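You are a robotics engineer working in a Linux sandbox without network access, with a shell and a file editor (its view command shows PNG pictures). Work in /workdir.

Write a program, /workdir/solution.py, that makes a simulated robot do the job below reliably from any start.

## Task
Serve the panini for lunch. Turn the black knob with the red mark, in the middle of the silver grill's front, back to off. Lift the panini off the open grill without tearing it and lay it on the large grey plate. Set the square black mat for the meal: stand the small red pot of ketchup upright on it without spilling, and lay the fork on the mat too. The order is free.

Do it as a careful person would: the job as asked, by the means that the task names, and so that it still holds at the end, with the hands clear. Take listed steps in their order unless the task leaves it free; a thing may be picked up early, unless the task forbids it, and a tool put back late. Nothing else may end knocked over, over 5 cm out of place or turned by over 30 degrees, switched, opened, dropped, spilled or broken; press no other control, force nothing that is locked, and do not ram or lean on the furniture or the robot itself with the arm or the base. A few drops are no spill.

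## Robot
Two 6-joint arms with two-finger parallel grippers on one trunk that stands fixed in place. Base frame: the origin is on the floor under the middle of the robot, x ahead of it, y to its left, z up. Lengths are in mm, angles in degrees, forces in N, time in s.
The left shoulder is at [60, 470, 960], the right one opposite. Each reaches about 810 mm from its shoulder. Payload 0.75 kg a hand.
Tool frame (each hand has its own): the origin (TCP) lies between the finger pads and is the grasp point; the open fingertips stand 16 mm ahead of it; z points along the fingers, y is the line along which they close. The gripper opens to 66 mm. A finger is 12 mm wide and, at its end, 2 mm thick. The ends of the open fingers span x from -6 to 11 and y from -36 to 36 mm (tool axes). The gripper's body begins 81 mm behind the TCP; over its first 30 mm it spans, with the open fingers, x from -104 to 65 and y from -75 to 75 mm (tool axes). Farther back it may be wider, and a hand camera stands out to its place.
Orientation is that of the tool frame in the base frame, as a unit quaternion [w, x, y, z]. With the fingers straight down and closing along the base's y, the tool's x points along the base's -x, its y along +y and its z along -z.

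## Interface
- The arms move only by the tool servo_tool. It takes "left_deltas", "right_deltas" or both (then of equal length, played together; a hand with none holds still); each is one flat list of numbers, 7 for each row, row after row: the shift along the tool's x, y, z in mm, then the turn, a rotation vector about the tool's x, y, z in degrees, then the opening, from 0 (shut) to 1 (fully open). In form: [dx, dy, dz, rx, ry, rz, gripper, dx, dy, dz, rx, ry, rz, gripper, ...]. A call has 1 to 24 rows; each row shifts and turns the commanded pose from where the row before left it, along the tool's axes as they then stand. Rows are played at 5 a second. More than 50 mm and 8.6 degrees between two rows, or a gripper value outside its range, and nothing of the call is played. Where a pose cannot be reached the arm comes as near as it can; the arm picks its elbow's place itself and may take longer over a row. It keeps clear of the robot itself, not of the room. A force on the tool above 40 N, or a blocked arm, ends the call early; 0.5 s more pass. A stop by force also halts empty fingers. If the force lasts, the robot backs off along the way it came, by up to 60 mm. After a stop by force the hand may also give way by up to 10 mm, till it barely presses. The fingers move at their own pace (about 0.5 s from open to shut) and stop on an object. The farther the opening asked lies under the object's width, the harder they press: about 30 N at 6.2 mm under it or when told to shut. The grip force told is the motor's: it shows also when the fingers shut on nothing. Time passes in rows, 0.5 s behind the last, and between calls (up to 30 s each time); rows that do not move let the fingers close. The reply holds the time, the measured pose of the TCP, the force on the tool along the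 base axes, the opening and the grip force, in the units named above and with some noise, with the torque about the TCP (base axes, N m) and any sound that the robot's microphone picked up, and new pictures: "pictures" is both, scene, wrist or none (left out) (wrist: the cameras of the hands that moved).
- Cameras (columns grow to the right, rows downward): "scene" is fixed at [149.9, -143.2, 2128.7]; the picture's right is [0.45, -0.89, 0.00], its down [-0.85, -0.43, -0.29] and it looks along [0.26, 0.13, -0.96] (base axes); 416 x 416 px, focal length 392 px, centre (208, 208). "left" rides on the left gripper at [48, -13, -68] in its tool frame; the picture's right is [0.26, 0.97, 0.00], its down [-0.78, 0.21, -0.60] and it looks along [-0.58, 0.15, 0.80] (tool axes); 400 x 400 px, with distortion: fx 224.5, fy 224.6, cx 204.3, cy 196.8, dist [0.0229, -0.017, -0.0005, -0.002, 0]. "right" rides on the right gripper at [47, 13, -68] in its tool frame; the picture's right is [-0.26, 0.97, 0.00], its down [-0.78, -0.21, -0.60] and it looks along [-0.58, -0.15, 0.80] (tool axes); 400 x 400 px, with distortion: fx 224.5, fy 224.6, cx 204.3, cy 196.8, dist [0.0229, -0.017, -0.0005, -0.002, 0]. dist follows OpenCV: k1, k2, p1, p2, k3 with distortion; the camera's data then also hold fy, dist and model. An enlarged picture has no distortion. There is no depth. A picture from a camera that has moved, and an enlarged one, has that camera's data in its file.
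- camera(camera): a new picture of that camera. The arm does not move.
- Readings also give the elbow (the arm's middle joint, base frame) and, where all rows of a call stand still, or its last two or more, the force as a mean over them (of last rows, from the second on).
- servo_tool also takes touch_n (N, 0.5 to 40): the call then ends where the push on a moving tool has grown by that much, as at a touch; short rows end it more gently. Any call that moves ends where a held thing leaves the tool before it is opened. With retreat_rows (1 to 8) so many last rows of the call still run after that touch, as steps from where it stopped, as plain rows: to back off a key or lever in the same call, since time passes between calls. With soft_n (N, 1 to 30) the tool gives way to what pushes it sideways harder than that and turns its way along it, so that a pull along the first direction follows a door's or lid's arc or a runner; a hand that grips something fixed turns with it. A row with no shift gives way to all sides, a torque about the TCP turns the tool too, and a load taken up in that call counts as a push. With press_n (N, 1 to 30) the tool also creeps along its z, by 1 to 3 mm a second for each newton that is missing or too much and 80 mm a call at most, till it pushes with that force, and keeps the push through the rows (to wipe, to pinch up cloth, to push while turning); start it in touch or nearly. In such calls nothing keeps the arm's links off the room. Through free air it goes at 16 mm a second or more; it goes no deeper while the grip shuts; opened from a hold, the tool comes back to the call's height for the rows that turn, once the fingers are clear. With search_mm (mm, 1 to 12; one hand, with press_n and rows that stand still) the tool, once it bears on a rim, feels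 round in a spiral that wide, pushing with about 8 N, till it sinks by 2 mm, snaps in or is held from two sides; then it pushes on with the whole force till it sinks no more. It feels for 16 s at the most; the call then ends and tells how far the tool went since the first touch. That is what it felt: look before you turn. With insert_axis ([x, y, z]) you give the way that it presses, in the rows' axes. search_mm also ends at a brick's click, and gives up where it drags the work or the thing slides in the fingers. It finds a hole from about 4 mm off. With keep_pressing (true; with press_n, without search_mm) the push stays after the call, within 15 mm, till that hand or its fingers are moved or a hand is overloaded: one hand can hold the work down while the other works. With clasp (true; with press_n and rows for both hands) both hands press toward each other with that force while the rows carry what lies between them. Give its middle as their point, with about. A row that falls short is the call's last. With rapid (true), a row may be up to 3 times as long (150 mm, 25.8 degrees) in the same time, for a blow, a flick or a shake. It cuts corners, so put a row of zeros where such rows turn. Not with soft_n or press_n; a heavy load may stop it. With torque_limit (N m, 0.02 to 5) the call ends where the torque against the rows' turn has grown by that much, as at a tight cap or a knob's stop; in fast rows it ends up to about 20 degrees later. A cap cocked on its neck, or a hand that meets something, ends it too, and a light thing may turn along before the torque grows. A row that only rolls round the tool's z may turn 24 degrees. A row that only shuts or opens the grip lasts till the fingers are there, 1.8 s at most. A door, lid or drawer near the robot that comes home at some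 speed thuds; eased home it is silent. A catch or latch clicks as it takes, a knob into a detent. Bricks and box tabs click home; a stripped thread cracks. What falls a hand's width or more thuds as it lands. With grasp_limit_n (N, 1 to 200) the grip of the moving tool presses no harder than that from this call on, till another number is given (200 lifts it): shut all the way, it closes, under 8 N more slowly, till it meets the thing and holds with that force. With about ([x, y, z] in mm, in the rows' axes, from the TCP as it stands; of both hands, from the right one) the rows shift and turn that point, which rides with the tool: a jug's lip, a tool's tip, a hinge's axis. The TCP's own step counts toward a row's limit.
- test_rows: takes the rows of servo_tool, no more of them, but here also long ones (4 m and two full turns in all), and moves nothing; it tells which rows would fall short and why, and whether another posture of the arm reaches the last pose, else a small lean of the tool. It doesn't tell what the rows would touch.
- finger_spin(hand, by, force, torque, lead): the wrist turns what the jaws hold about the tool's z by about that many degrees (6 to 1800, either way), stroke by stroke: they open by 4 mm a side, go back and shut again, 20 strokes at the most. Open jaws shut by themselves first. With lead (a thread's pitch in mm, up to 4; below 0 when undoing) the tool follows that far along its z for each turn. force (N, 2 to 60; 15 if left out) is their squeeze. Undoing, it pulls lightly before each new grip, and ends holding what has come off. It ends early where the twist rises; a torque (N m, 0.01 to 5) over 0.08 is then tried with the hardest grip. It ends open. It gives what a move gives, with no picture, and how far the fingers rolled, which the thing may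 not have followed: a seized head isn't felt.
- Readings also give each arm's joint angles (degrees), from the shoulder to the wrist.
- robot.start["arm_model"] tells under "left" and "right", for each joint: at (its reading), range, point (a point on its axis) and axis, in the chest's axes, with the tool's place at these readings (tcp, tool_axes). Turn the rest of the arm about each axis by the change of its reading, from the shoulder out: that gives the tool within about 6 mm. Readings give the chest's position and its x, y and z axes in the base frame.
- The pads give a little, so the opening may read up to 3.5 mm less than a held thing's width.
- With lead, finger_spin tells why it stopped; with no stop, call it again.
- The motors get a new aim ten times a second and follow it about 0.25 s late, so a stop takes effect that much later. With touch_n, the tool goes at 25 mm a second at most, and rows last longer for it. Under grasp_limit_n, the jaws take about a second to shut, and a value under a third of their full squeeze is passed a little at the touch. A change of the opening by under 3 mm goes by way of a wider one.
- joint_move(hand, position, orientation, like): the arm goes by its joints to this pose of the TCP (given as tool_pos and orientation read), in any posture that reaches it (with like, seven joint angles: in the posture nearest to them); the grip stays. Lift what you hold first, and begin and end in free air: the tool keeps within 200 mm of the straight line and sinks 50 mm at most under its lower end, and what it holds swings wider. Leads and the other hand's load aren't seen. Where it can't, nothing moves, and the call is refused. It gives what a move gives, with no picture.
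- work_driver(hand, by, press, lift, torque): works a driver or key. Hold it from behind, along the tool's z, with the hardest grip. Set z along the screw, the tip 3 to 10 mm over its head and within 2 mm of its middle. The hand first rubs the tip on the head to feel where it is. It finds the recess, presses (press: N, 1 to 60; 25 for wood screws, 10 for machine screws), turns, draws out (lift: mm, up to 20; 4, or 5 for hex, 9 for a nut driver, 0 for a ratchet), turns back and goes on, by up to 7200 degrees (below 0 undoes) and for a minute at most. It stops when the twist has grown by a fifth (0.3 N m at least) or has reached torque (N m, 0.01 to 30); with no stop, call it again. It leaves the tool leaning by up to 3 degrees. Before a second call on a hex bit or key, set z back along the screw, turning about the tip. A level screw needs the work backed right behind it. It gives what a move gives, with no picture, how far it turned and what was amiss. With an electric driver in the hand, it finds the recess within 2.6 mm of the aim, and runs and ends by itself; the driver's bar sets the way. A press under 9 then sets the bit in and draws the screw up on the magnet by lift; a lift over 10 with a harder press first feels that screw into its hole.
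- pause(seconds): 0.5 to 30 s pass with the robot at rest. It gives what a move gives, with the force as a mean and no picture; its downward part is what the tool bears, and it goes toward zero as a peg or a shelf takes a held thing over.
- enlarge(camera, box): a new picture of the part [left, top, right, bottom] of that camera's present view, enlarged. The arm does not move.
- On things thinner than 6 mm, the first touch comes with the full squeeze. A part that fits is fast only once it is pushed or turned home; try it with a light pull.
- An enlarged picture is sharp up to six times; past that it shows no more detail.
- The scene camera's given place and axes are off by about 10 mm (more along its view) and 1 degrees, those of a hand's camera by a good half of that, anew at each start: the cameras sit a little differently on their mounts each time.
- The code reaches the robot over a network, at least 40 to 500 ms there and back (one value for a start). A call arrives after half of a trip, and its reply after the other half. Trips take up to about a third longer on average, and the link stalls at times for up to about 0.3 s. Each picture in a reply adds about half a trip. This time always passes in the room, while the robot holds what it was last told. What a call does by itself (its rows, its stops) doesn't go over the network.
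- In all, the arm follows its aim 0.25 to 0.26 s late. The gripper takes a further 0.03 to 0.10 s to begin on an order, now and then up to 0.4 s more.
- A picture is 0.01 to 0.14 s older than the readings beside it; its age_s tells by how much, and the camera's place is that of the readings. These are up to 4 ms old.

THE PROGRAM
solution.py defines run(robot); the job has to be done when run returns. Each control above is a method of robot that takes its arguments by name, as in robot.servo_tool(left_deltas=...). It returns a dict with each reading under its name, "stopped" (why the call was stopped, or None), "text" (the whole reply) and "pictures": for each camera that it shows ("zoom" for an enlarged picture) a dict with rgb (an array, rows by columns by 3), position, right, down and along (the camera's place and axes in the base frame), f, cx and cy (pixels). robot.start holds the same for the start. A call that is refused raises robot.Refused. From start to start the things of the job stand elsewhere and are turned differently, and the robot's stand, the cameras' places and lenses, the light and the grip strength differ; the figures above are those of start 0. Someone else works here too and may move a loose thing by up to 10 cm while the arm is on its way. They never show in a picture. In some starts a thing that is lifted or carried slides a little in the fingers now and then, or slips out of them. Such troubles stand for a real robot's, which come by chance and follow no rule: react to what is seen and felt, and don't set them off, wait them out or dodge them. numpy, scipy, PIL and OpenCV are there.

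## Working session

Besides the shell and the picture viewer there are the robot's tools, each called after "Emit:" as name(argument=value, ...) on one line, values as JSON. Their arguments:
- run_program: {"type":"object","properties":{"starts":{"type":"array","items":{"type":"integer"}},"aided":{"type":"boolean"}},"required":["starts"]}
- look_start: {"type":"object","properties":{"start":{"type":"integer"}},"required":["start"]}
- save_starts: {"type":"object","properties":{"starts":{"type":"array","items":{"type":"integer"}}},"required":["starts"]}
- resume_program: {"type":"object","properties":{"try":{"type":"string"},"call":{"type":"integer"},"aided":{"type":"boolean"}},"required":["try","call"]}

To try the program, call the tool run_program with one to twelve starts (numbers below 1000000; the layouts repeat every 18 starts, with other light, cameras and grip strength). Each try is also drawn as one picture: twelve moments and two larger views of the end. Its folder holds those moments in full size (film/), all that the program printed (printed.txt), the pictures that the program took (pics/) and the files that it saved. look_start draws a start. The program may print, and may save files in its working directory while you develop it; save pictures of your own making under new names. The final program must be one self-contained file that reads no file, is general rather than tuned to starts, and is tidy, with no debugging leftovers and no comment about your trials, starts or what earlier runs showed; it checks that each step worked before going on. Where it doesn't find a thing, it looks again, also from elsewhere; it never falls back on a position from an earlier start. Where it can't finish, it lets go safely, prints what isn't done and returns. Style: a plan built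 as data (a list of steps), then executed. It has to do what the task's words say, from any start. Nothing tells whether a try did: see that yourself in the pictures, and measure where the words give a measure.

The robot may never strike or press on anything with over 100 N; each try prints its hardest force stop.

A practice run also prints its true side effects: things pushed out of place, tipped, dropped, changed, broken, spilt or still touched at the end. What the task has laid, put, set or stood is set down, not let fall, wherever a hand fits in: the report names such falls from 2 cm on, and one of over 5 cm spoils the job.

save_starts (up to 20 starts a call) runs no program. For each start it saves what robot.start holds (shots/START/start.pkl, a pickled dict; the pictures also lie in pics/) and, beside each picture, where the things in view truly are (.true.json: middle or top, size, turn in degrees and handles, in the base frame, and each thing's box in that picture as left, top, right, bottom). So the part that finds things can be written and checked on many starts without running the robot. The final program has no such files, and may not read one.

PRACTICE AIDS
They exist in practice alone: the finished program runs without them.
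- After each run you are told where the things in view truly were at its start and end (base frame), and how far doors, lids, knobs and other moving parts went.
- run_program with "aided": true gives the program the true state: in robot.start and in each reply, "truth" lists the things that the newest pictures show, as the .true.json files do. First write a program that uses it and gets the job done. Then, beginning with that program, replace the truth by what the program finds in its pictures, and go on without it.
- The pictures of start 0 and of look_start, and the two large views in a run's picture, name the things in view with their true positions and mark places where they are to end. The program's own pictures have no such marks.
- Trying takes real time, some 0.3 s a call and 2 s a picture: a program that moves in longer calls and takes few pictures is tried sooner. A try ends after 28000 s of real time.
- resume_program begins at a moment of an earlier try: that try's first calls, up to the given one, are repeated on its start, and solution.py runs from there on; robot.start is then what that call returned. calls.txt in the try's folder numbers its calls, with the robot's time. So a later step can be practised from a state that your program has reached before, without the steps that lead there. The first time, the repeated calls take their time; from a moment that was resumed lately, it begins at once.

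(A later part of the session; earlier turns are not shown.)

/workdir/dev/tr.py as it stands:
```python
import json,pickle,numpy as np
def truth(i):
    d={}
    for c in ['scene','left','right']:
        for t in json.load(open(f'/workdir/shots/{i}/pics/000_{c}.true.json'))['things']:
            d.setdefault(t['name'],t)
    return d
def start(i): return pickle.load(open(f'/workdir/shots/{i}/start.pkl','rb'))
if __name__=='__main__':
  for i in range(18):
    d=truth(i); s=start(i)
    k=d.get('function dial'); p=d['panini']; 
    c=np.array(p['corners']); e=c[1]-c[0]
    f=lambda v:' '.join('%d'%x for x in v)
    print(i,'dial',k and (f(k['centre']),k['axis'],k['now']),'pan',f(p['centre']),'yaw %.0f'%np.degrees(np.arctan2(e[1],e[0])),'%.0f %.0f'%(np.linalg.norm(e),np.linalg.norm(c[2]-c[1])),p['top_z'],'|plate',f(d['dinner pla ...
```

```bash
cd /workdir; python3 - <<'E'
import sys; sys.path.insert(0,'dev')
from tr import *
d=truth(5)
for k in ['heat dial','top right drawer unit drawer','function dial','panini','fork']: print(d[k])
for i in range(18):
    s=start(i); p=s['pictures']
    print(i,s['left_tool_pos'],s['right_tool_pos'],p['scene']['position'],p['scene']['along'],p['scene']['f'],p['scene']['rgb'].shape,p['left']['f'],p['left']['rgb'].shape,p['right']['f'], s['left_opening'])
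E
cat > solution.py <<'E'
import numpy as np, os, sys, pickle
from scipy.spatial.transform import Rotation as Rot

def quatR(q): return Rot.from_quat([q[1],q[2],q[3],q[0]]).as_matrix()
def frame(yaw,pitch,roll=0):
    # pitch: below horizontal; camera on top at roll 0
    z=np.array([np.cos(np.radians(pitch))*np.cos(np.radians(yaw)),np.cos(np.radians(pitch))*np.sin(np.radians(yaw)),-np.sin(np.radians(pitch))])
    y=np.array([np.sin(np.radians(yaw)),-np.cos(np.radians(yaw)),0])
    R=np.stack([np.cross(y,z),y,z],1)
    return R@Rot.from_rotvec([0,0,roll],degrees=True).as_matrix()
class Arm:
    def __init__(s,robot,h):
        s.r=robot;s.h=h;s.p=np.array(robot.start[h+'_tool_pos']);s.R=quatR(robot.start[h+'_orientation']);s.g=1
    def go(s,p,R,pic='none',step=30,**kw):
        p=np.array(p,float)
        rv=Rot.from_matrix(s.R.T@R).as_rotvec(degrees=True)
        n=int(max(1,np.ceil(np.linalg.norm(p-s.p)/step),np.ceil(np.linalg.norm(rv)/8)))
        rows=[];dp=(p-s.p)/n
        for i in range(n):
            rows.append(list(s.R.T@dp)+list(rv/n)+[s.g]); s.R=s.R@Rot.from_rotvec(rv/n,degrees=True).as_matrix(); s.p=s.p+dp
        for i in range(0,n,24):
            o=s.r.servo_tool(**{s.h+'_deltas':[float(x) for r in rows[i:i+24] for x in r]},pictures=pic if i+24>=n else 'none',**kw)
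        print('cmd',s.p.round(1),'err',(np.array(o[s.h+'_tool_pos'])-s.p).round(1),Rot.from_matrix(quatR(o[s.h+'_orientation'])@s.R.T).as_rotvec(degrees=True).round(1),o[s.h+'_ft_force'],o[s.h+'_joint angles'],o['stopped'],o['clock'])
        return o
def run(robot):
    print(os.getcwd(),os.listdir('.'),sys.version)
    print([m for m in dir(robot) if not m.startswith('_')])
    o=robot.enlarge(camera='scene',box=[300,130,416,246]); print(o['text'],{k:(v.shape if k=='rgb' else v) for k,v in o['pictures']['zoom'].items()})
    a=Arm(robot,'right')
    o=a.go([300,-470,1200],a.R); print(o['text'])
    for i in range(3): o=a.go(a.p,a.R)
    o=robot.joint_move(hand='right',position=[450,-350,1150],orientation=[float(x) for x in np.roll(Rot.from_matrix(frame(10,40)).as_quat(),1)]); print(o['text'])
    a.p=np.array([450,-350,1150.]);a.R=frame(10,40)
    o=a.go(a.p,a.R,'both');print(o['text'])
    o=a.go([550,-310,1060],frame(10,25),'both')
    robot.enlarge(camera='right',box=[100,100,300,300])
    o=a.go([590,-300,1010],frame(0,25),'both')
    robot.enlarge(camera='right',box=[100,100,300,300])
    o=a.go([590,-350,1100],frame(0,25))
    o=a.go([690,-370,1130],frame(0,25),'both')
    o=a.go([640,-460,1080],frame(20,5),'both')
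E
```

```text
{'name': 'heat dial', 'centre': [622.0, -320.0, 956.0], 'handles': [[618.0, -320.0, 957.0]], 'moves': 'turns', 'axis': [0.98, 0.0, -0.17], 'pivot': [631.0, -320.0, 955.0], 'now': 216.0, 'shut_open': [0.0, 216.0], 'box': [84, 252, 95, 258]}
{'name': 'top right drawer unit drawer', 'centre': [492.0, -490.0, 778.0], 'handles': [[245.0, -490.0, 796.0]], 'moves': 'slides', 'axis': [-1.0, 0.0, 0.0], 'now': 0.0, 'shut_open': [0.0, 475.0]}
{'name': 'function dial', 'centre': [622.0, -248.0, 957.0], 'handles': [[619.0, -248.0, 958.0]], 'moves': 'turns', 'axis': [0.98, 0.0, -0.17], 'pivot': [631.0, -248.0, 956.0], 'now': 80.5, 'shut_open': [0.0, 80.0], 'box': [103, 255, 115, 261]}
{'name': 'panini', 'centre': [718.0, -318.0, 1024.0], 'corners': [[773.0, -350.0, 1037.0], [702.0, -252.0, 1010.0], [659.0, -288.0, 1011.0], [730.0, -384.0, 1037.0]], 'top_z': 1044.0, 'box': [50, 263, 102, 300]}
{'name': 'fork', 'centre': [353.0, 528.0, 921.0], 'size': [195.0, 25.0, 22.0], 'yaw': -150.0, 'tilt': 0, 'foot_top_z': [910.0, 932.0], 'handles': [[377.0, 542.0, 917.0]], 'box': [317, 195, 342, 244]}
0 [301.0, 470.3, 1192.3] [234.2, -676.5, 1188.9] [ 149.9 -143.2 2128.7] [ 0.2604  0.1319 -0.9564] 392.2 (416, 416, 3) 224.5 (400, 400, 3) 224.5 65.8
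1 [300.9, 469.7, 1192.1] [295.2, -195.6, 1195.4] [ 747.8   76.9 2007. ] [-0.3042 -0.0593 -0.9508] 317.7 (416, 416, 3) 224.5 (400, 400, 3) 224.5 65.8
2 [300.9, 470.1, 1193.1] [198.5, -702.1, 1189.3] [ 684.3  127.2 2088.2] [-0.2607 -0.1384 -0.9554] 317.6 (416, 416, 3) 224.5 (400, 400, 3) 224.5 66.1
3 [300.9, 469.8, 1190.4] [244.5, -667.5, 1185.5] [ 272.3  -32.1 2147. ] [ 0.0955  0.0798 -0.9922] 327.7 (416, 416, 3) 224.5 (400, 400, 3) 224.5 66.1
4 [301.0, 469.9, 1192.6] [256.1, -656.4, 1188.7] [ 678.2 -108.4 2131.8] [-0.2594  0.0104 -0.9657] 282.1 (416, 416, 3) 224.5 (400, 400, 3) 224.5 66.0
5 [256.2, 136.5, 1195.6] [300.6, -469.9, 1158.0] [ 669.3  125.2 2054.3] [-0.2418 -0.0383 -0.9696] 313.1 (416, 416, 3) 224.5 (400, 400, 3) 224.5 66.1
6 [300.1, 470.1, 1158.5] [300.3, -470.5, 1158.2] [  83.    -7.5 2008.1] [ 0.282   0.0458 -0.9583] 294.9 (416, 416, 3) 224.5 (400, 400, 3) 224.5 66.4
7 [300.3, 470.4, 1190.5] [233.4, -677.0, 1186.1] [ 356.4 -259.7 2138.1] [ 0.0633  0.3044 -0.9504] 429.2 (416, 416, 3) 224.5 (400, 400, 3) 224.5 65.8
8 [301.1, 470.1, 1192.5] [225.7, -683.4, 1187.7] [ 654.7 -336.  2065. ] [-0.2925  0.1582 -0.9431] 291.6 (416, 416, 3) 224.5 (400, 400, 3) 224.5 66.0
9 [256.5, 136.0, 1194.8] [300.5, -470.2, 1158.6] [ 644.5  213.5 2026.5] [-0.2208 -0.1437 -0.9647] 332.4 (416, 416, 3) 224.5 (400, 400, 3) 224.5 66.1
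10 [301.0, 470.2, 1193.0] [229.5, -680.2, 1188.9] [ 237.   -90.5 2145.1] [ 0.106   0.1136 -0.9879] 328.4 (416, 416, 3) 224.5 (400, 400, 3) 224.5 65.9
11 [265.2, 120.5, 1194.5] [300.5, -470.2, 1158.3] [ 594.3  -41.6 2062.2] [-0.1479  0.0425 -0.9881] 276.9 (416, 416, 3) 224.5 (400, 400, 3) 224.5 66.2
12 [300.9, 469.7, 1192.6] [258.1, -132.7, 1195.5] [ 701.4  155.3 1976.4] [-0.2909 -0.1258 -0.9485] 310.3 (416, 416, 3) 224.5 (400, 400, 3) 224.5 65.8
13 [257.6, 133.1, 1195.4] [300.3, -470.4, 1158.2] [ 252.9  -15.3 2065.8] [ 0.1203  0.0902 -0.9886] 319.1 (416, 416, 3) 224.5 (400, 400, 3) 224.5 65.9
14 [300.4, 469.8, 1191.3] [259.7, -129.4, 1195.0] [ 699.2 -180.4 1975.9] [-0.2471  0.1621 -0.9553] 358.2 (416, 416, 3) 224.5 (400, 400, 3) 224.5 66.2
15 [301.2, 469.6, 1192.8] [166.5, -719.0, 1188.8] [ 547.8 -189.4 2180.2] [-0.1091 -0.0717 -0.9914] 250.7 (416, 416, 3) 224.5 (400, 400, 3) 224.5 66.1
16 [300.8, 469.9, 1193.6] [243.9, -668.1, 1189.4] [ 320.1  -53.5 2155.8] [ 0.0973  0.0627 -0.9933] 364.8 (416, 416, 3) 224.5 (400, 400, 3) 224.5 66.2
17 [300.9, 469.3, 1192.1] [305.2, -181.1, 1194.8] [ 710.3   50.5 2008.5] [-0.3223 -0.0426 -0.9457] 319.0 (416, 416, 3) 224.5 (400, 400, 3) 224.5 65.9
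```

Emit:
run_program(starts=[0], aided=true)

```text
start 0: the program ran to its end; ended at 16 s after 14 calls; force stops 0; side effects: none; picture: runs/003_start0/film.png
truly, at the start (base frame, mm): function dial middle [672.0, -299.0, 957.0], turned to 80.5 degrees (shut 0.0, open 80.0); panini middle [768.0, -368.0, 1024.0]; dinner plate middle [439.0, -227.0, 922.0], turned -101.0 degrees; ramekin middle [348.0, 83.0, 933.0], turned 9.0 degrees; table mat top [571.0, 156.0, 916.0], turned -90.0 degrees; fork middle [532.0, 470.0, 921.0], turned 38.0 degrees; plastic board middle [550.0, 700.0, 915.0], turned 0.0 degrees
truly, at the end (base frame, mm): function dial middle [672.0, -299.0, 957.0], turned to 80.5 degrees (shut 0.0, open 80.0); panini middle [768.0, -368.0, 1024.0]; dinner plate middle [439.0, -227.0, 922.0], turned -101.0 degrees; ramekin middle [348.0, 83.0, 933.0], turned 9.0 degrees; table mat top [571.0, 156.0, 916.0], turned -90.0 degrees; fork middle [532.0, 470.0, 921.0], turned 38.0 degrees; heat dial middle [672.0, -370.0, 956.0], turned to 216.0 degrees (shut 0.0, open 216.0); panini grill middle [810.0, -300.0, 974.0], turned -90.0 degrees; drip drawer middle [820.0, -412.0, 929.0], slid to 0.0 (shut 0.0, open 95.0); upper grill plate middle [978.0, -300.0, 1140.0], turned to 3.7 degrees (shut 0.0, open 21.0); grill lid middle [1001.0, -300.0, 1204.0], turned to 90.0 degrees (shut 0.0, open 90.0); top right drawer unit drawer middle [542.0, -540.0, 778.0], slid to 0.0 (shut 0.0, open 475.0); plastic board middle [550.0, 700.0, 915.0], turned 0.0 degrees; kettle switch middle [1018.0, -138.0, 948.0], turned to 0.0 degrees (shut 0.0, open 14.0)
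truly, parts that move: function dial turns from 0 (shut) to 80 (open) degrees: 80.5 at the start, 80.5 to 80.5 on the way, 80.5 at the end; heat dial turns from 0 (shut) to 216 (open) degrees: 216 at the start, 216 to 216 on the way, 216 at the end; top right drawer unit drawer slides from 0 (shut) to 475 (open) mm: 0 at the start, 0 to 0 on the way, 0 at the end; drip drawer slides from 0 (shut) to 95 (open) mm: 0 at the start, 0 to 0 on the way, 0 at the end; middle cabinet drawer slides from 0 (shut) to 475 (open) mm: 0 at the start, 0 to 0 on the way, 0 at the end; upper grill plate turns from 0 (shut) to 21 (open) degrees: 3.7 at the start, 3.7 to 3.7 on the way, 3.7 at the end; grill lid turns from 0 (shut) to 90 (open) degrees: 90 at the start, 90 to 90 on the way, 90 at the end; kettle switch turns from 0 (shut) to 14 (open) degrees: 0 at the start, 0 to 0 on the way, 0 at the end
.8
cmd [ 300. -470. 1200.] err [-2.6 -0.6 -0.8] [-0.7  0.  -0.1] [-7.2, -2.2, -9.4] [-0.5, -16.4, 0.0, 79.8, 0.4, 117.5, -0.2] None 4.6
clock: 7.4
left_tool_pos: [301.0, 470.1, 1192.4]
left_orientation: [-0.003, 0.0, 1.0, -0.001]
left_ft_force: [-1.2, -0.4, -0.6]
left_ft_torque: [0.06, 0.0, 0.02]
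left_opening: 65.8
left_grasp_force: 0.0
left_joint angles: [-0.1, -16.7, 0.0, 81.5, 0.1, 115.6, -0.1]
left_elbow: [29.4, 469.6, 1265.4]
right_tool_pos: [454.4, -350.0, 1138.3]
right_orientation: [-0.032, 0.91, 0.078, 0.406]
right_ft_force: [12.6, 5.0, 6.9]
right_ft_torque: [-0.2, 0.32, -0.11]
right_opening: 66.1
right_grasp_force: 0.1
right_joint angles: [21.2, -17.7, 0.0, 106.2, -12.5, 44.6, -163.6]
right_elbow: [28.5, -482.4, 1262.4]
chest position: [0.1, 0.1, 959.9]
chest axes: [[1.0, 0.0, 0.0], [0.0, 1.0, 0.0], [0.0, 0.0, 1.0]]
cmd [ 450. -350. 1150.] err [  4.3   0.1 -11.8] [-0.7  1.9 -0.2] [11.2, 5.0, 7.7] [21.2, -17.7, 0.0, 106.2, -12.5, 44.6, -163.7] None 8.2
clock: 8.2
left_tool_pos: [301.0, 470.1, 1192.4]
left_orientation: [-0.003, 0.0, 1.0, -0.001]
left_ft_force: [-0.4, -0.7, -0.9]
left_mean force: [-0.53, -0.52, -0.82]
left_ft_torque: [0.12, 0.01, 0.07]
left_opening: 65.8
left_grasp_force: 0.1
left_joint angles: [-0.1, -16.7, 0.0, 81.5, 0.1, 115.6, -0.1]
left_elbow: [29.4, 469.6, 1265.4]
right_tool_pos: [454.3, -349.9, 1138.2]
right_orientation: [-0.032, 0.91, 0.079, 0.406]
right_ft_force: [11.2, 5.0, 7.7]
right_mean force: [11.66, 3.99, 6.72]
right_ft_torque: [-0.18, 0.31, -0.14]
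right_opening: 66.1
right_grasp_force: 0.0
right_joint angles: [21.2, -17.7, 0.0, 106.2, -12.5, 44.6, -163.7]
right_elbow: [28.5, -482.4, 1262.4]
right joints allow a turn about the tool's z of: [340.0, -10.0]
chest position: [0.1, 0.1, 959.9]
chest axes: [[1.0, 0.0, 0.0], [0.0, 1.0, 0.0], [0.0, 0.0, 1.0]]
cmd [ 550. -310. 1060.] err [-0.2 -1.3 -1.2] [ 0.1  0.4 -0.5] [-0.6, 0.9, 3.3] [22.5, 0.2, 0.0, 112.4, -74.6, 12.2, -100.0] None 10.0
cmd [ 590. -300. 1010.] err [-3.6 -2.9 -7.4] [-0.3  1.  -0. ] [-12.4, -7.8, 1.6] [25.8, 12.8, 0.0, 107.0, -93.2, 23.1, -74.8] None 11.3
cmd [ 590. -350. 1100.] err [  2.8   1.1 -27.1] [-0.9  2.7 -0. ] [0.3, 1.5, -7.2] [19.0, 5.7, 0.0, 101.0, -55.1, 21.1, -118.5] None 13.0
cmd [ 690. -370. 1130.] err [ -3.4   2.5 -12.1] [-0.3  1.1  0.2] [-18.3, -5.2, -6.1] [12.9, 20.1, 0.0, 72.8, -26.8, 26.2, -150.2] None 14.4
cmd [ 640. -460. 1080.] err [37.6 63.9  4.6] [ -3.3  15.9 -13.7] [20.6, 5.2, 2.0] [7.0, 17.0, 0.0, 87.0, -5.0, 7.1, -174.4] None 15.5
```

```bash
cd /workdir; ls runs/003_start0 runs/003_start0/*/; head -c 2500 runs/003_start0/printed.txt; cat runs/003_start0/calls.txt | cut -c1-200
```

```text
runs/003_start0:
calls.txt
film
film.png
pics
printed.txt
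solution.py

runs/003_start0/film/:
00_0s.png
01_7s.png
02_7s.png
03_8s.png
04_10s.png
05_10s.png
06_11s.png
07_11s.png
08_14s.png
09_15s.png
10_15s.png
11_16s.png

runs/003_start0/pics/:
000_left.json
000_left.png
000_right.json
000_right.png
000_scene.json
000_scene.png
001_zoom.json
001_zoom.png
008_right.json
008_right.png
008_scene.json
008_scene.png
009_right.json
009_right.png
009_scene.json
009_scene.png
010_zoom.json
010_zoom.png
011_right.json
011_right.png
011_scene.json
011_scene.png
012_zoom.json
012_zoom.png
014_right.json
014_right.png
014_scene.json
014_scene.png
015_right.json
015_right.png
015_scene.json
015_scene.png
/workdir/runs/003_start0 ['.link', 'solution.py', 'printed.txt', 'pics'] 3.13.15 (main, Aug  5 2026, 12:25:43) [GCC 15.3.0]
['Refused', 'start']
3.59 times; it has an f, cx and cy of its own {'position': array([ 149.9, -143.2, 2128.7]), 'right': array([ 0.4519, -0.8921,  0.    ]), 'down': array([-0.8532, -0.4322, -0.292 ]), 'along': array([ 0.2604,  0.1319, -0.9564]), 'f': 1406.6, 'cx': -329.9, 'cy': 279.7, 'age_s': 0.048, 'rgb': (416, 416, 3)}
cmd [ 300. -470. 1200.] err [-3.1 -2.1 -1.8] [-0.7  0.1 -0.3] [-10.4, 0.3, -13.8] [-0.8, -16.5, 0.0, 80.1, 0.4, 117.4, -0.4] None 2.3
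clock: 2.3
left_tool_pos: [300.9, 470.1, 1192.3]
left_orientation: [-0.003, 0.0, 1.0, -0.001]
left_ft_force: [-0.7, -0.6, -1.6]
left_ft_torque: [0.11, 0.0, 0.04]
left_opening: 65.8
left_grasp_force: 0.0
left_joint angles: [-0.1, -16.7, 0.0, 81.5, 0.1, 115.6, -0.1]
left_elbow: [29.4, 469.6, 1265.4]
right_tool_pos: [296.9, -472.1, 1198.2]
right_orientation: [-0.009, 0.003, 1.0, 0.004]
right_ft_force: [-10.4, 0.3, -13.8]
right_ft_torque: [-0.09, -0.19, -0.04]
right_opening: 66.1
right_grasp_force: 0.1
right_joint angles: [-0.8, -16.5, 0.0, 80.1, 0.4, 117.4, -0.4]
right_elbow: [31.6, -468.9, 1265.0]
right joints allow a turn about the tool's z of: [170.0, -170.0]
chest position: [0.1, 0.1, 959.9]
chest axes: [[1.0, 0.0, 0.0], [0.0, 1.0, 0.0], [0.0, 0.0, 1.0]]
cmd [ 300. -470. 1200.] err [-2.7 -0.9 -1. ] [-0.7  0.  -0.1] [-8.7, -2.6, -12.8] [-0.5, -16.4, 0.0, 79.9, 0.4, 117.5, -0.3] None 3.0
cmd [ 300. -470. 1200.] err [-2.7 -0.6 -0.9] [-0.7  0.  -0.1] [-7.7, -2.0, -9.7] [-0.5, -16.4, 0.0, 79.9, 0.4, 117.5, -0.2] None 3.8
cmd [ 300. -470. 1200.] err [-2.6 -0.6 -0.8] [-0.7  0.  -0.1] [-7.2, -2.2, -9.4] [-0.5, -16.4, 0.0, 79.8, 0.4, 117.5, -0.2] None 4.6
clock: 7.4
left_tool_pos: [301.0, 470.1, 1192.4]
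left_orientation: [-0.003, 0.0, 1.0, -0.001]
left_ft_force: [-1.2, -0.4, -0.6]
left_ft_torque: [0.06, 0.0, 0.02]
left_opening: 65.8
left_grasp_force: 0.0
left_joint angles: [-0.1, -16.7, 0.0, 81.5, 0.1, 115.6, -0.1]
left_elbow: [29.4, 469.6, 1265.4]
right_tool_pos: [454.4, -350.0, 1138.3]
right_orientation: [-0.032, 0.91, 0.078, 0.406]
right_ft_force: [12.6, 5.0, 6.9]
right_ft_torque: [-0.2, 0.32, -0.11]
right_opening: 66.1
right_grasp_force: 0.1
right_joint angles: [21.2, -17.7, 0.0, 106.2, -12.5, 44.6, -163.6]
right_elbow: [28.5, -482.4, 1262.4]
chest position: [0.1, 0.1, 959.9]
chest axes: [[1.0, 0.0, 0.0], [0.0, 1.0, 0.0], [0.0, 0.0, 1.0]]
cmd [ 450. -350. 1150.] err [  4.3   0.1 -11.8] [-1 0.1 s enlarge
2 2.3 s servo_tool
3 3.0 s servo_tool
4 3.8 s servo_tool
5 4.6 s servo_tool
6 7.4 s joint_move
7 8.2 s servo_tool
8 10.0 s servo_tool
9 10.1 s enlarge
10 11.3 s servo_tool
11 11.4 s enlarge
12 13.0 s servo_tool
13 14.4 s servo_tool
14 15.5 s servo_tool
```

View /workdir/runs/003_start0/film.png

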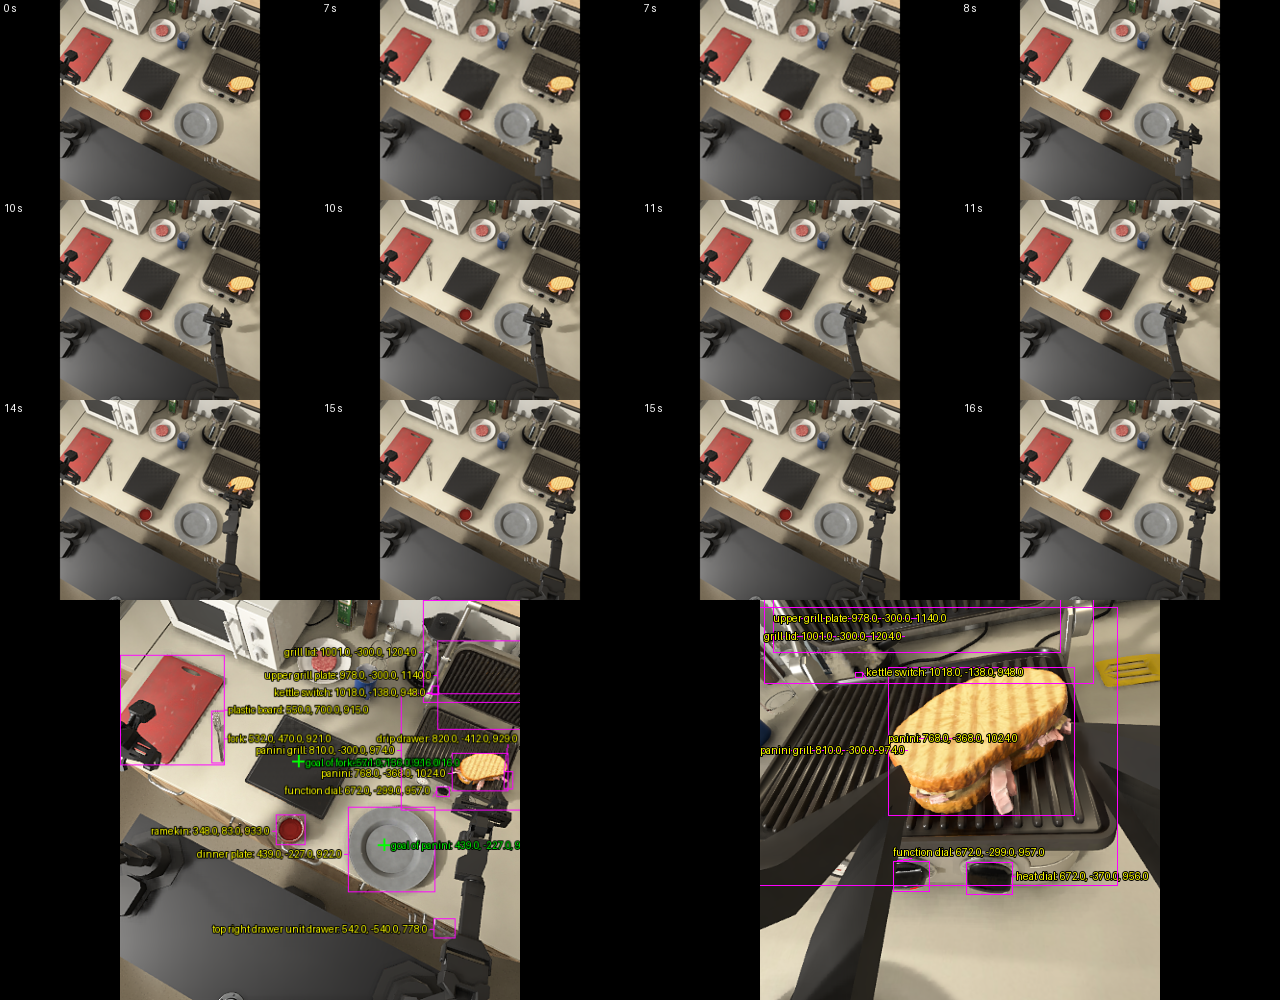

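```bash
cd /workdir; cat > dev/mk.py <<'E'
import sys,cv2,numpy as np,os
# mk.py out cols scale files...
out,cols,sc=sys.argv[1],int(sys.argv[2]),float(sys.argv[3])
ims=[]
for f in sys.argv[4:]:
    im=cv2.imread(f); im=cv2.resize(im,(int(400*sc),int(400*sc)),interpolation=cv2.INTER_CUBIC if sc>=1 else cv2.INTER_AREA)
    cv2.putText(im,f.split('/')[1][:16]+' '+os.path.basename(f)[:-4] if f.count('/')>1 else f,(4,14),0,0.45,(0,255,255),1); ims.append(im)
while len(ims)%cols: ims.append(ims[0]*0)
cv2.imwrite('/workdir/v/'+out+'.png',np.vstack([np.hstack(ims[i:i+cols]) for i in range(0,len(ims),cols)]))
E
P=runs/003_start0/pics; python3 dev/mk.py a 3 1.5 $P/008_right.png $P/009_right.png $P/010_zoom.png $P/011_right.png $P/012_zoom.png $P/014_right.png
```

```text
(no output)
```

View /workdir/v/a.png

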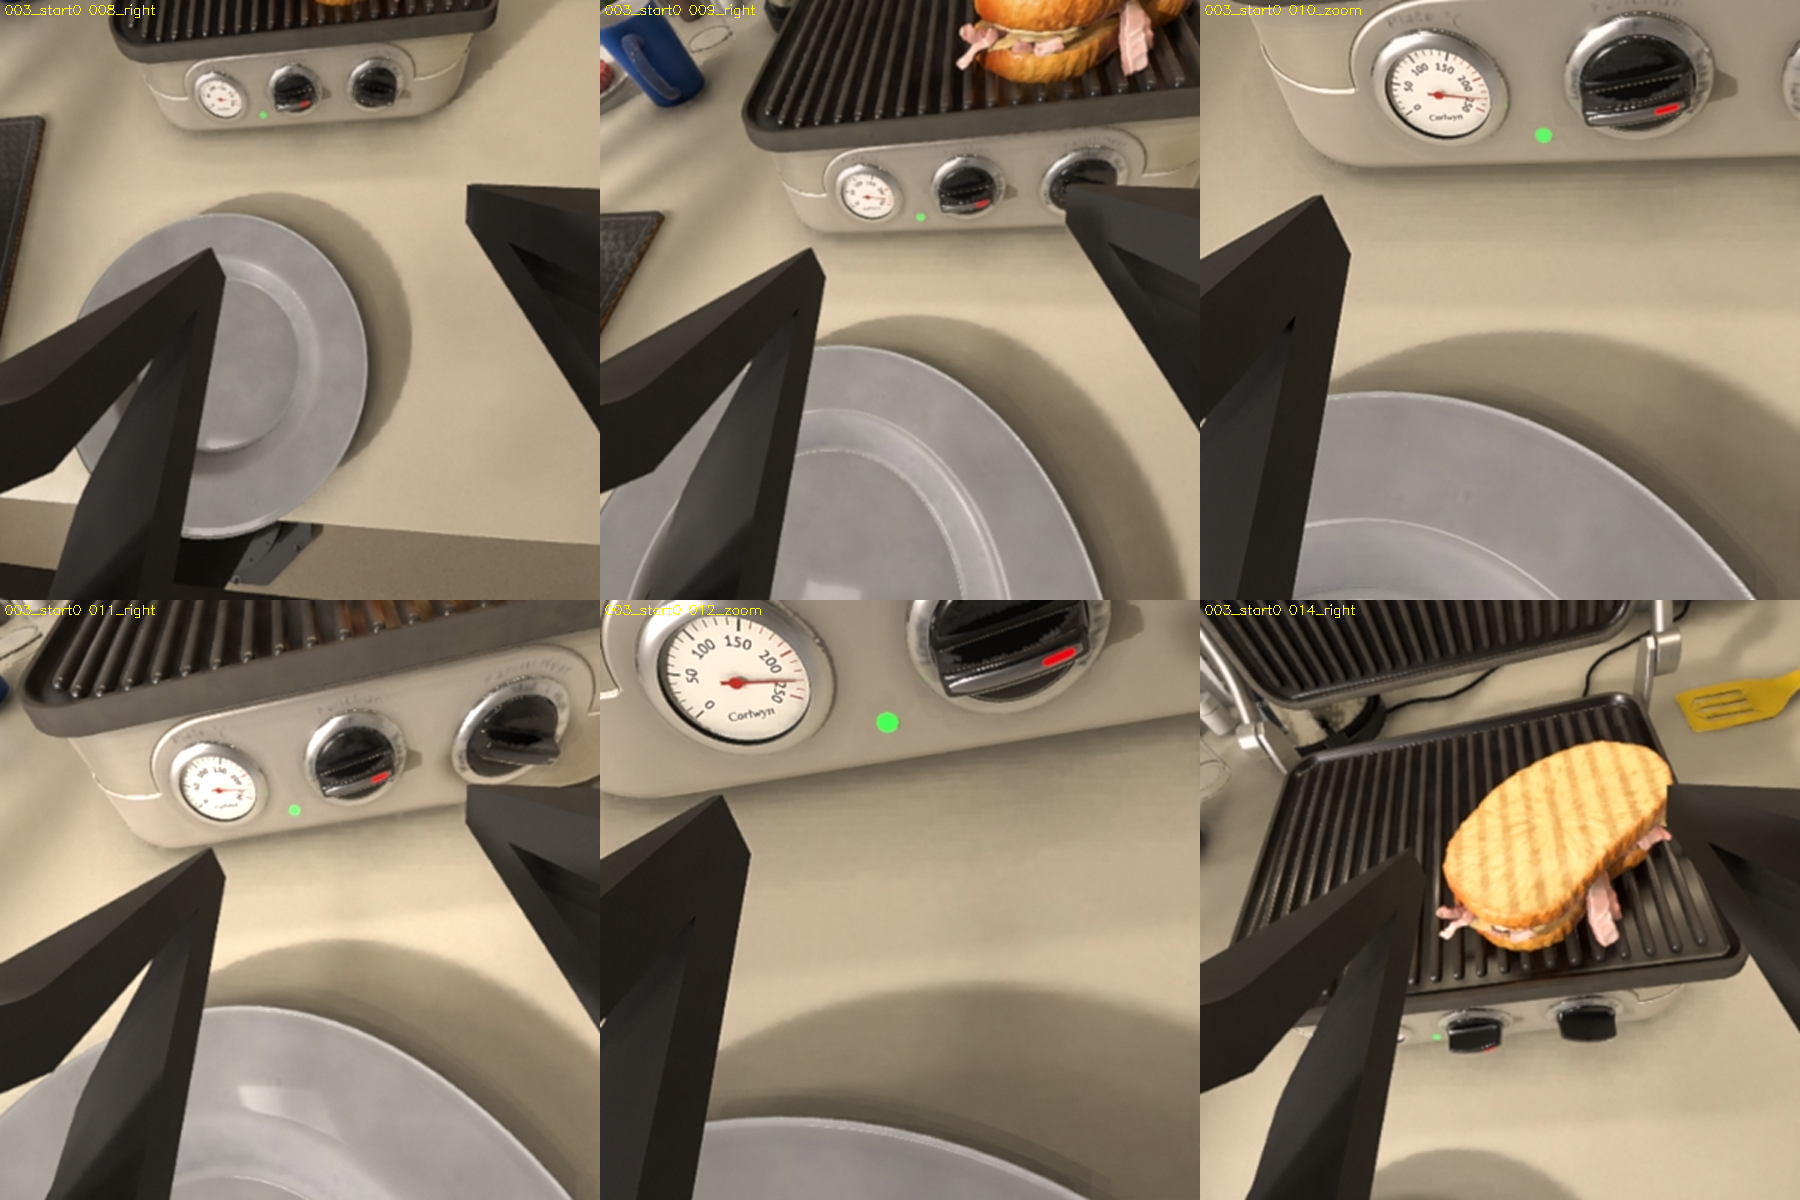

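```bash
cd /workdir; cat > dev/geo.py <<'E'
import json,cv2,numpy as np
def load(f):
    c=json.load(open(f+'.json')); c={k:(np.array(v) if isinstance(v,list) else v) for k,v in c.items()}
    c['rgb']=cv2.imread(f+'.png')[:,:,::-1].copy(); return c
def Rc(c): return np.stack([c['right'],c['down'],c['along']],1)
def K(c): return np.array([[c['f'],0,c['cx']],[0,c.get('fy',c['f']),c['cy']],[0,0,1]])
def proj(c,P):
    P=np.asarray(P,float); q=(P.reshape(-1,3)-c['position'])@Rc(c)
    uv=cv2.projectPoints(q,np.zeros(3),np.zeros(3),K(c),np.array(c.get('dist',np.zeros(5)),float))[0]
    return uv.reshape(P.shape[:-1]+(2,))
def ray(c,uv):
    uv=np.asarray(uv,float); n=cv2.undistortPoints(uv.reshape(-1,1,2),K(c),np.array(c.get('dist',np.zeros(5)),float)).reshape(-1,2)
    d=np.c_[n,np.ones(len(n))]@Rc(c).T
    return (d/np.linalg.norm(d,axis=1,keepdims=True)).reshape(uv.shape[:-1]+(3,))
def onz(c,uv,z):
    d=ray(c,uv); return c['position']+d*((z-c['position'][2])/d[...,2:3])
def ortho(c,cx,cy,z,half,res):
    g=np.arange(-half,half,res); X,Y=np.meshgrid(cx-g,cy-g,indexing='ij')
    uv=proj(c,np.stack([X,Y,X*0+z],-1)).astype(np.float32)
    return cv2.remap(c['rgb'],uv[...,0],uv[...,1],cv2.INTER_LINEAR)
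def tri(cs,uvs):
    A=np.zeros((3,3));b=np.zeros(3)
    for c,uv in zip(cs,uvs):
        d=ray(c,uv);M=np.eye(3)-np.outer(d,d);A+=M;b+=M@c['position']
    return np.linalg.solve(A,b)
E
python3 - <<'E'
import sys; sys.path.insert(0,'dev')
from geo import *
o=[]
for f,z in [('001_zoom',1040),('014_right',1044)]:
    c=load('runs/003_start0/pics/'+f)
    im=ortho(c,768,-368,z,130,1/3)[:,:,::-1].copy()
    for k in range(0,780,60):
        cv2.line(im,(k+30,0),(k+30,780),(255,255,0),1);cv2.line(im,(0,k+30),(780,k+30),(255,255,0),1)
    for p in [[822.0, -401.0, 1037.0], [751.0, -303.0, 1010.0], [709.0, -338.0, 1011.0], [780.0, -435.0, 1037.0]]:
        cv2.circle(im,(int(390-(p[1]+368)*3),int(390-(p[0]-768)*3)),4,(255,0,255),-1)
    o.append(im)
cv2.imwrite('v/a.png',np.hstack(o))
E
```

```text
(no output)
```

View /workdir/v/a.png

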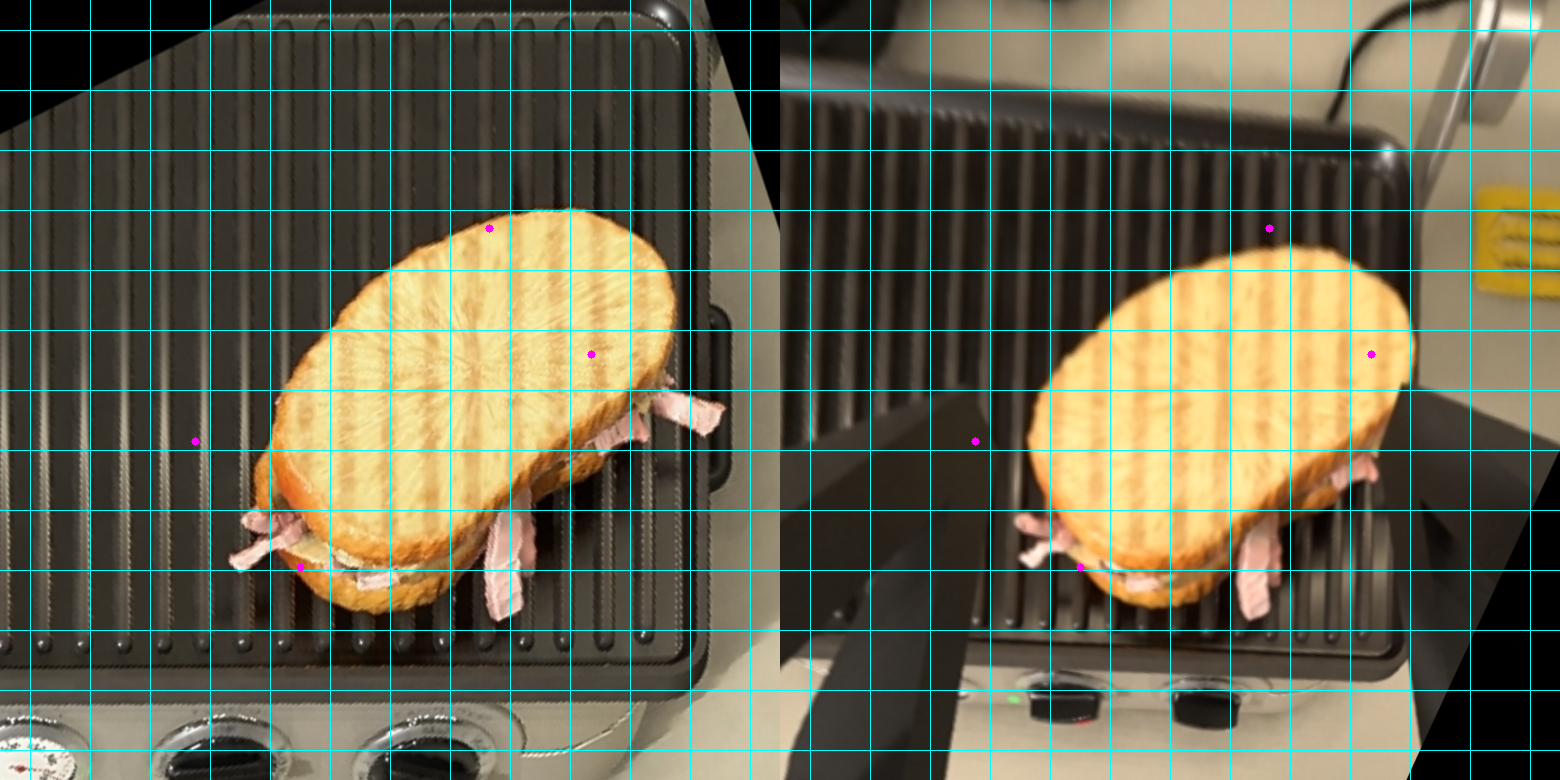

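```bash
cd /workdir; cat > dev/lib.py <<'E'
import numpy as np, pickle, time
from scipy.spatial.transform import Rotation as Rot
np.set_printoptions(suppress=True,precision=2,linewidth=170)
def quatR(q): return Rot.from_quat([q[1],q[2],q[3],q[0]]).as_matrix()
def Rquat(R): return [float(x) for x in np.roll(Rot.from_matrix(R).as_quat(),1)]
def rv2R(v): return Rot.from_rotvec(v,degrees=True).as_matrix()
def R2rv(R): return Rot.from_matrix(R).as_rotvec(degrees=True)
def frame(yaw,pitch,roll=0):
    "pitch below horizontal; roll 0: camera underneath / on the robot's side"
    y,p=np.radians([yaw,pitch])
    z=np.array([np.cos(p)*np.cos(y),np.cos(p)*np.sin(y),-np.sin(p)]); yy=np.array([-np.sin(y),np.cos(y),0])
    return np.stack([np.cross(yy,z),yy,z],1)@rv2R([0,0,roll])
J=[0,1,3,4,5,6]
class Kin:
    def __init__(s,start,h):
        m=start['arm_model'][h]; o=np.array([0,0,960.])
        s.at=np.array(m['at'])[J]; s.rng=np.array(m['range'])[J]; s.pt=np.array(m['point'])[J]+o
        s.ax=np.array(m['axis'])[J]; s.ax/=np.linalg.norm(s.ax,axis=1,keepdims=True)
        s.tcp=np.array(m['tcp'])+o; s.R0=Rot.from_matrix(np.array(m['tool_axes']).T).as_matrix()
    def fk(s,q,jac=False):
        R=np.eye(3);t=np.zeros(3);P=[];A=[]
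        for a,p,d in zip(s.ax,s.pt,q-s.at):
            P.append(R@p+t);A.append(R@a); r=rv2R(a*d); t=t+R@(p-r@p); R=R@r
        p=R@s.tcp+t
        if not jac: return p,R@s.R0
        A=np.array(A);P=np.array(P)
        return p,R@s.R0,np.vstack([np.cross(A,p-P).T*np.pi/180,A.T])
    def ik(s,p,R,q):
        q=np.array(q,float);W=np.array([1,1,1,3,3,3.])
        for i in range(60):
            p1,R1,Jm=s.fk(q,True); e=np.r_[p-p1,R2rv(R@R1.T)]*W; Jm=Jm*W[:,None]
            if np.abs(e).max()<0.02: break
            d=np.linalg.solve(Jm.T@Jm+0.02*np.eye(6),Jm.T@e); d*=min(1,15/np.abs(d).max())
            q=np.clip(q+d,s.rng[:,0],s.rng[:,1])
        return q,np.linalg.norm(e)
LOG=[]
class Arm:
    def __init__(s,robot,h):
        s.r=robot;s.h=h;s.g=1;s.take(robot.start);s.p=s.mp.copy();s.R=s.mR.copy()
    def take(s,o):
        h=s.h;s.o=o;s.mp=np.array(o[h+'_tool_pos']);s.mR=quatR(o[h+'_orientation']);s.q=np.array(o[h+'_joint angles'])[J];s.F=np.array(o[h+'_ft_force']);s.w=o[h+'_opening']
    def rep(s,tag=''):
        o=s.o
        LOG.append(dict(h=s.h,p=s.p.copy(),R=s.R.copy(),mp=s.mp,mR=s.mR,q=s.q,F=s.F,t=o['clock'],tag=tag,truth=o.get('truth')))
        pickle.dump(LOG,open('log.pkl','wb'))
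        print(tag,'t',o['clock'],'cmd',s.p.round(1),'e',(s.mp-s.p).round(1),R2rv(s.mR@s.R.T).round(1),'F',s.F,'q',s.q.round(0),'w',s.w,o[s.h+'_grasp_force'],o['stopped'] or '',o.get('sound',''))
    def go(s,p=None,R=None,pic='none',step=30,g=None,still=0,tag='',ang=8,quiet=False,**kw):
        p=s.p if p is None else np.array(p,float); R=s.R if R is None else R
        if g is not None: s.g=g
        rv=R2rv(s.R.T@R)
        n=int(max(1,np.ceil(np.linalg.norm(p-s.p)/step),np.ceil(np.linalg.norm(rv)/ang)))
        rows=[];dp=(p-s.p)/n
        for i in range(n):
            rows.append(list(s.R.T@dp)+list(rv/n)+[s.g]); s.R=s.R@rv2R(rv/n); s.p=s.p+dp
        rows+=[[0]*6+[s.g]]*still; n=len(rows)
        for i in range(0,n,24):
            o=s.r.servo_tool(**{s.h+'_deltas':[float(x) for r in rows[i:i+24] for x in r]},pictures=pic if i+24>=n else 'none',**kw)
            if o['stopped']: break
        s.take(o)
        if not quiet or o['stopped']: s.rep(tag)
        return o
    def jm(s,p,R,**kw):
        s.take(s.r.joint_move(hand=s.h,position=[float(x) for x in p],orientation=Rquat(R),**kw)); s.p=np.array(p,float);s.R=R;s.rep('jm')
E
cat > solution.py <<'E'
import sys; sys.path.insert(0,'/workdir/dev')
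from lib import *
def run(robot):
    a=Arm(robot,'right')
    a.go([350,-400,1180],frame(10,80))
    a.go([560,-310,1090],frame(10,45,60))
    print(robot.test_rows(right_deltas=[0,0,0,0,0,0,1,0,0,900,0,0,0,1])['text'])
    p0=a.p.copy()
    for i in range(3): a.go(still=4,tag='still')
    for ax in [2,0,1]:
        d=np.eye(3)[ax]
        for k in [5,10,15,20,30,40,35,30,25,20,10,0]:
            a.go(p0+d*k,step=10,tag='ax%d'%ax)
    a.go(p0+[0,0,90],tag='up')
    for i in range(3): a.go(still=4,tag='still')
    a.go(p0,tag='down')
    for i in range(3): a.go(still=4,tag='still')
    o=a.go([450,-480,1000],frame(0,80))
    o=a.go([450,-480,890],touch_n=10,step=5); print(o['text'])
    a.go(still=2)
    a.go(a.p+[0,0,30])
    print(robot.test_rows(right_deltas=[0,0,0,0,0,0,1,0,0,900,0,0,0,1])['text'])
E
```

```text
(no output)
```

Emit:
run_program(starts=[0])

```text
start 0: the program ran to its end; ended at 57 s after 55 calls; force stops 0; side effects: none; picture: runs/004_start0/film.png
truly, at the start (base frame, mm): function dial middle [672.0, -299.0, 957.0], turned to 80.5 degrees (shut 0.0, open 80.0); panini middle [768.0, -368.0, 1024.0]; dinner plate middle [439.0, -227.0, 922.0], turned -101.0 degrees; ramekin middle [348.0, 83.0, 933.0], turned 9.0 degrees; table mat top [571.0, 156.0, 916.0], turned -90.0 degrees; fork middle [532.0, 470.0, 921.0], turned 38.0 degrees; plastic board middle [550.0, 700.0, 915.0], turned 0.0 degrees
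truly, at the end (base frame, mm): function dial middle [672.0, -299.0, 957.0], turned to 80.5 degrees (shut 0.0, open 80.0); panini middle [768.0, -368.0, 1024.0]; dinner plate middle [439.0, -227.0, 922.0], turned -101.0 degrees; ramekin middle [348.0, 83.0, 933.0], turned 9.0 degrees; table mat top [571.0, 156.0, 916.0], turned -90.0 degrees; fork middle [532.0, 470.0, 921.0], turned 38.0 degrees; top right drawer unit drawer middle [542.0, -540.0, 778.0], slid to 0.0 (shut 0.0, open 475.0); heat dial middle [672.0, -370.0, 956.0], turned to 216.0 degrees (shut 0.0, open 216.0); second right drawer unit drawer middle [542.0, -540.0, 635.0], slid to 0.0 (shut 0.0, open 475.0); drip drawer middle [820.0, -412.0, 929.0], slid to 0.0 (shut 0.0, open 95.0); panini grill middle [810.0, -300.0, 974.0], turned -90.0 degrees; plastic board middle [550.0, 700.0, 915.0], turned 0.0 degrees
truly, parts that move: function dial turns from 0 (shut) to 80 (open) degrees: 80.5 at the start, 80.5 to 80.5 on the way, 80.5 at the end; heat dial turns from 0 (shut) to 216 (open) degrees: 216 at the start, 216 to 216 on the way, 216 at the end; drip drawer slides from 0 (shut) to 95 (open) mm: 0 at the start, 0 to 0 on the way, 0 at the end; top right drawer unit drawer slides from 0 (shut) to 475 (open) mm: 0 at the start, 0 to 0 on the way, 0 at the end; upper grill plate turns from 0 (shut) to 21 (open) degrees: 3.7 at the start, 3.7 to 3.7 on the way, 3.7 at the end; grill lid turns from 0 (shut) to 90 (open) degrees: 90 at the start, 90 to 90 on the way, 90 at the end; middle cabinet drawer slides from 0 (shut) to 475 (open) mm: 0 at the start, 0 to 0 on the way, 0 at the end; second right drawer unit drawer slides from 0 (shut) to 475 (open) mm: 0 at the start, 0 to 0 on the way,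 0 at the end
43.4 cmd [ 560. -310. 1180.] e [ 0.9  3.  -7.1] [-1.   0.8 -0.1] F [-7.2 -2.9 -6.4] q [ 21.   7.  70. -10.  60.  72.] w 66.1 0.1  
down t 44.5 cmd [ 560. -310. 1090.] e [  3.7   3.3 -16.1] [-1.4  1.7  0.1] F [15.9  7.4  5.2] q [ 21.   7.  88. -12.  42.  76.] w 66.1 0.0  
still t 46.1 cmd [ 560. -310. 1090.] e [  3.7   2.9 -17.2] [-1.5  1.7  0.1] F [15.2  5.6  4.9] q [ 21.   7.  89. -12.  42.  76.] w 66.1 0.1  
still t 47.7 cmd [ 560. -310. 1090.] e [  3.6   2.6 -17.1] [-1.5  1.7  0.1] F [11.5  5.   2.3] q [ 21.   7.  89. -12.  42.  76.] w 66.1 0.0  
still t 49.2 cmd [ 560. -310. 1090.] e [  3.4   2.5 -17. ] [-1.5  1.7  0.1] F [11.2  4.9  2.5] q [ 21.   7.  89. -12.  42.  76.] w 66.1 0.0  
 t 51.4 cmd [ 450. -480. 1000.] e [ 3.8  1.8 -8.6] [-0.2  1.1 -0. ] F [16.8  0.6  0.2] q [ -1.   2. 101.  -0.  68.  -1.] w 66.1 0.0  
 t 55.4 cmd [ 450. -480.  890.] e [ 0.6 -0.3 39.1] [-0.3 -0.4 -0. ] F [-3.8  0.5 -1.4] q [ -1.   5. 111.  -0.  54.  -1.] w 66.1 0.2 stopped in row 17 (right hand): the force on the tool changed by as much as was asked; the commanded pose now lies on the row's line, as far along as the tool got 
clock: 55.4
left_tool_pos: [301.0, 470.2, 1192.4]
left_orientation: [-0.003, -0.001, 1.0, -0.002]
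left_ft_force: [0.0, -1.5, -0.2]
left_ft_torque: [0.03, -0.05, 0.02]
left_opening: 65.8
left_grasp_force: 0.1
left_joint angles: [-0.2, -16.7, 0.0, 81.4, 0.2, 115.6, -0.1]
left_elbow: [29.4, 469.6, 1265.4]
right_tool_pos: [450.6, -480.3, 929.1]
right_orientation: [0.091, 0.0, 0.996, -0.003]
right_ft_force: [-3.8, 0.5, -1.4]
right_ft_torque: [0.17, -0.49, -0.08]
right_opening: 66.1
right_grasp_force: 0.2
right_joint angles: [-1.4, 4.7, 0.0, 110.7, -0.2, 54.3, -1.3]
right_elbow: [144.2, -473.1, 1252.7]
right joints allow a turn about the tool's z of: [170.0, -170.0]
chest position: [0.1, 0.1, 959.9]
chest axes: [[1.0, 0.0, 0.0], [0.0, 1.0, 0.0], [0.0, 0.0, 1.0]]
stopped in row 17 (right hand): the force on the tool changed by as much as was asked; the commanded pose now lies on the row's line, as far along as the tool got
 t 56.6 cmd [ 450. -480.  890.] e [-2.5 -0.2 39.7] [-0.5  0.7 -0. ] F [-11.5   0.6  -4. ] q [ -1.   5. 110.  -0.  56.  -1.] w 66.1 0.0  
 t 57.3 cmd [ 450. -480.  920.] e [-2.8 -0.7 26.9] [-0.4  2.3  0.1] F [-0.3  0.8 -8.8] q [ -2.   4. 107.  -0.  61.  -2.] w 66.1 0.0  
right hand would fall short: row 2 (row 2: joint 2 at its end (1 is at the shoulder); short by 469.0 mm and 0.0 degrees; no clear posture reaches the last pose from here)
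```

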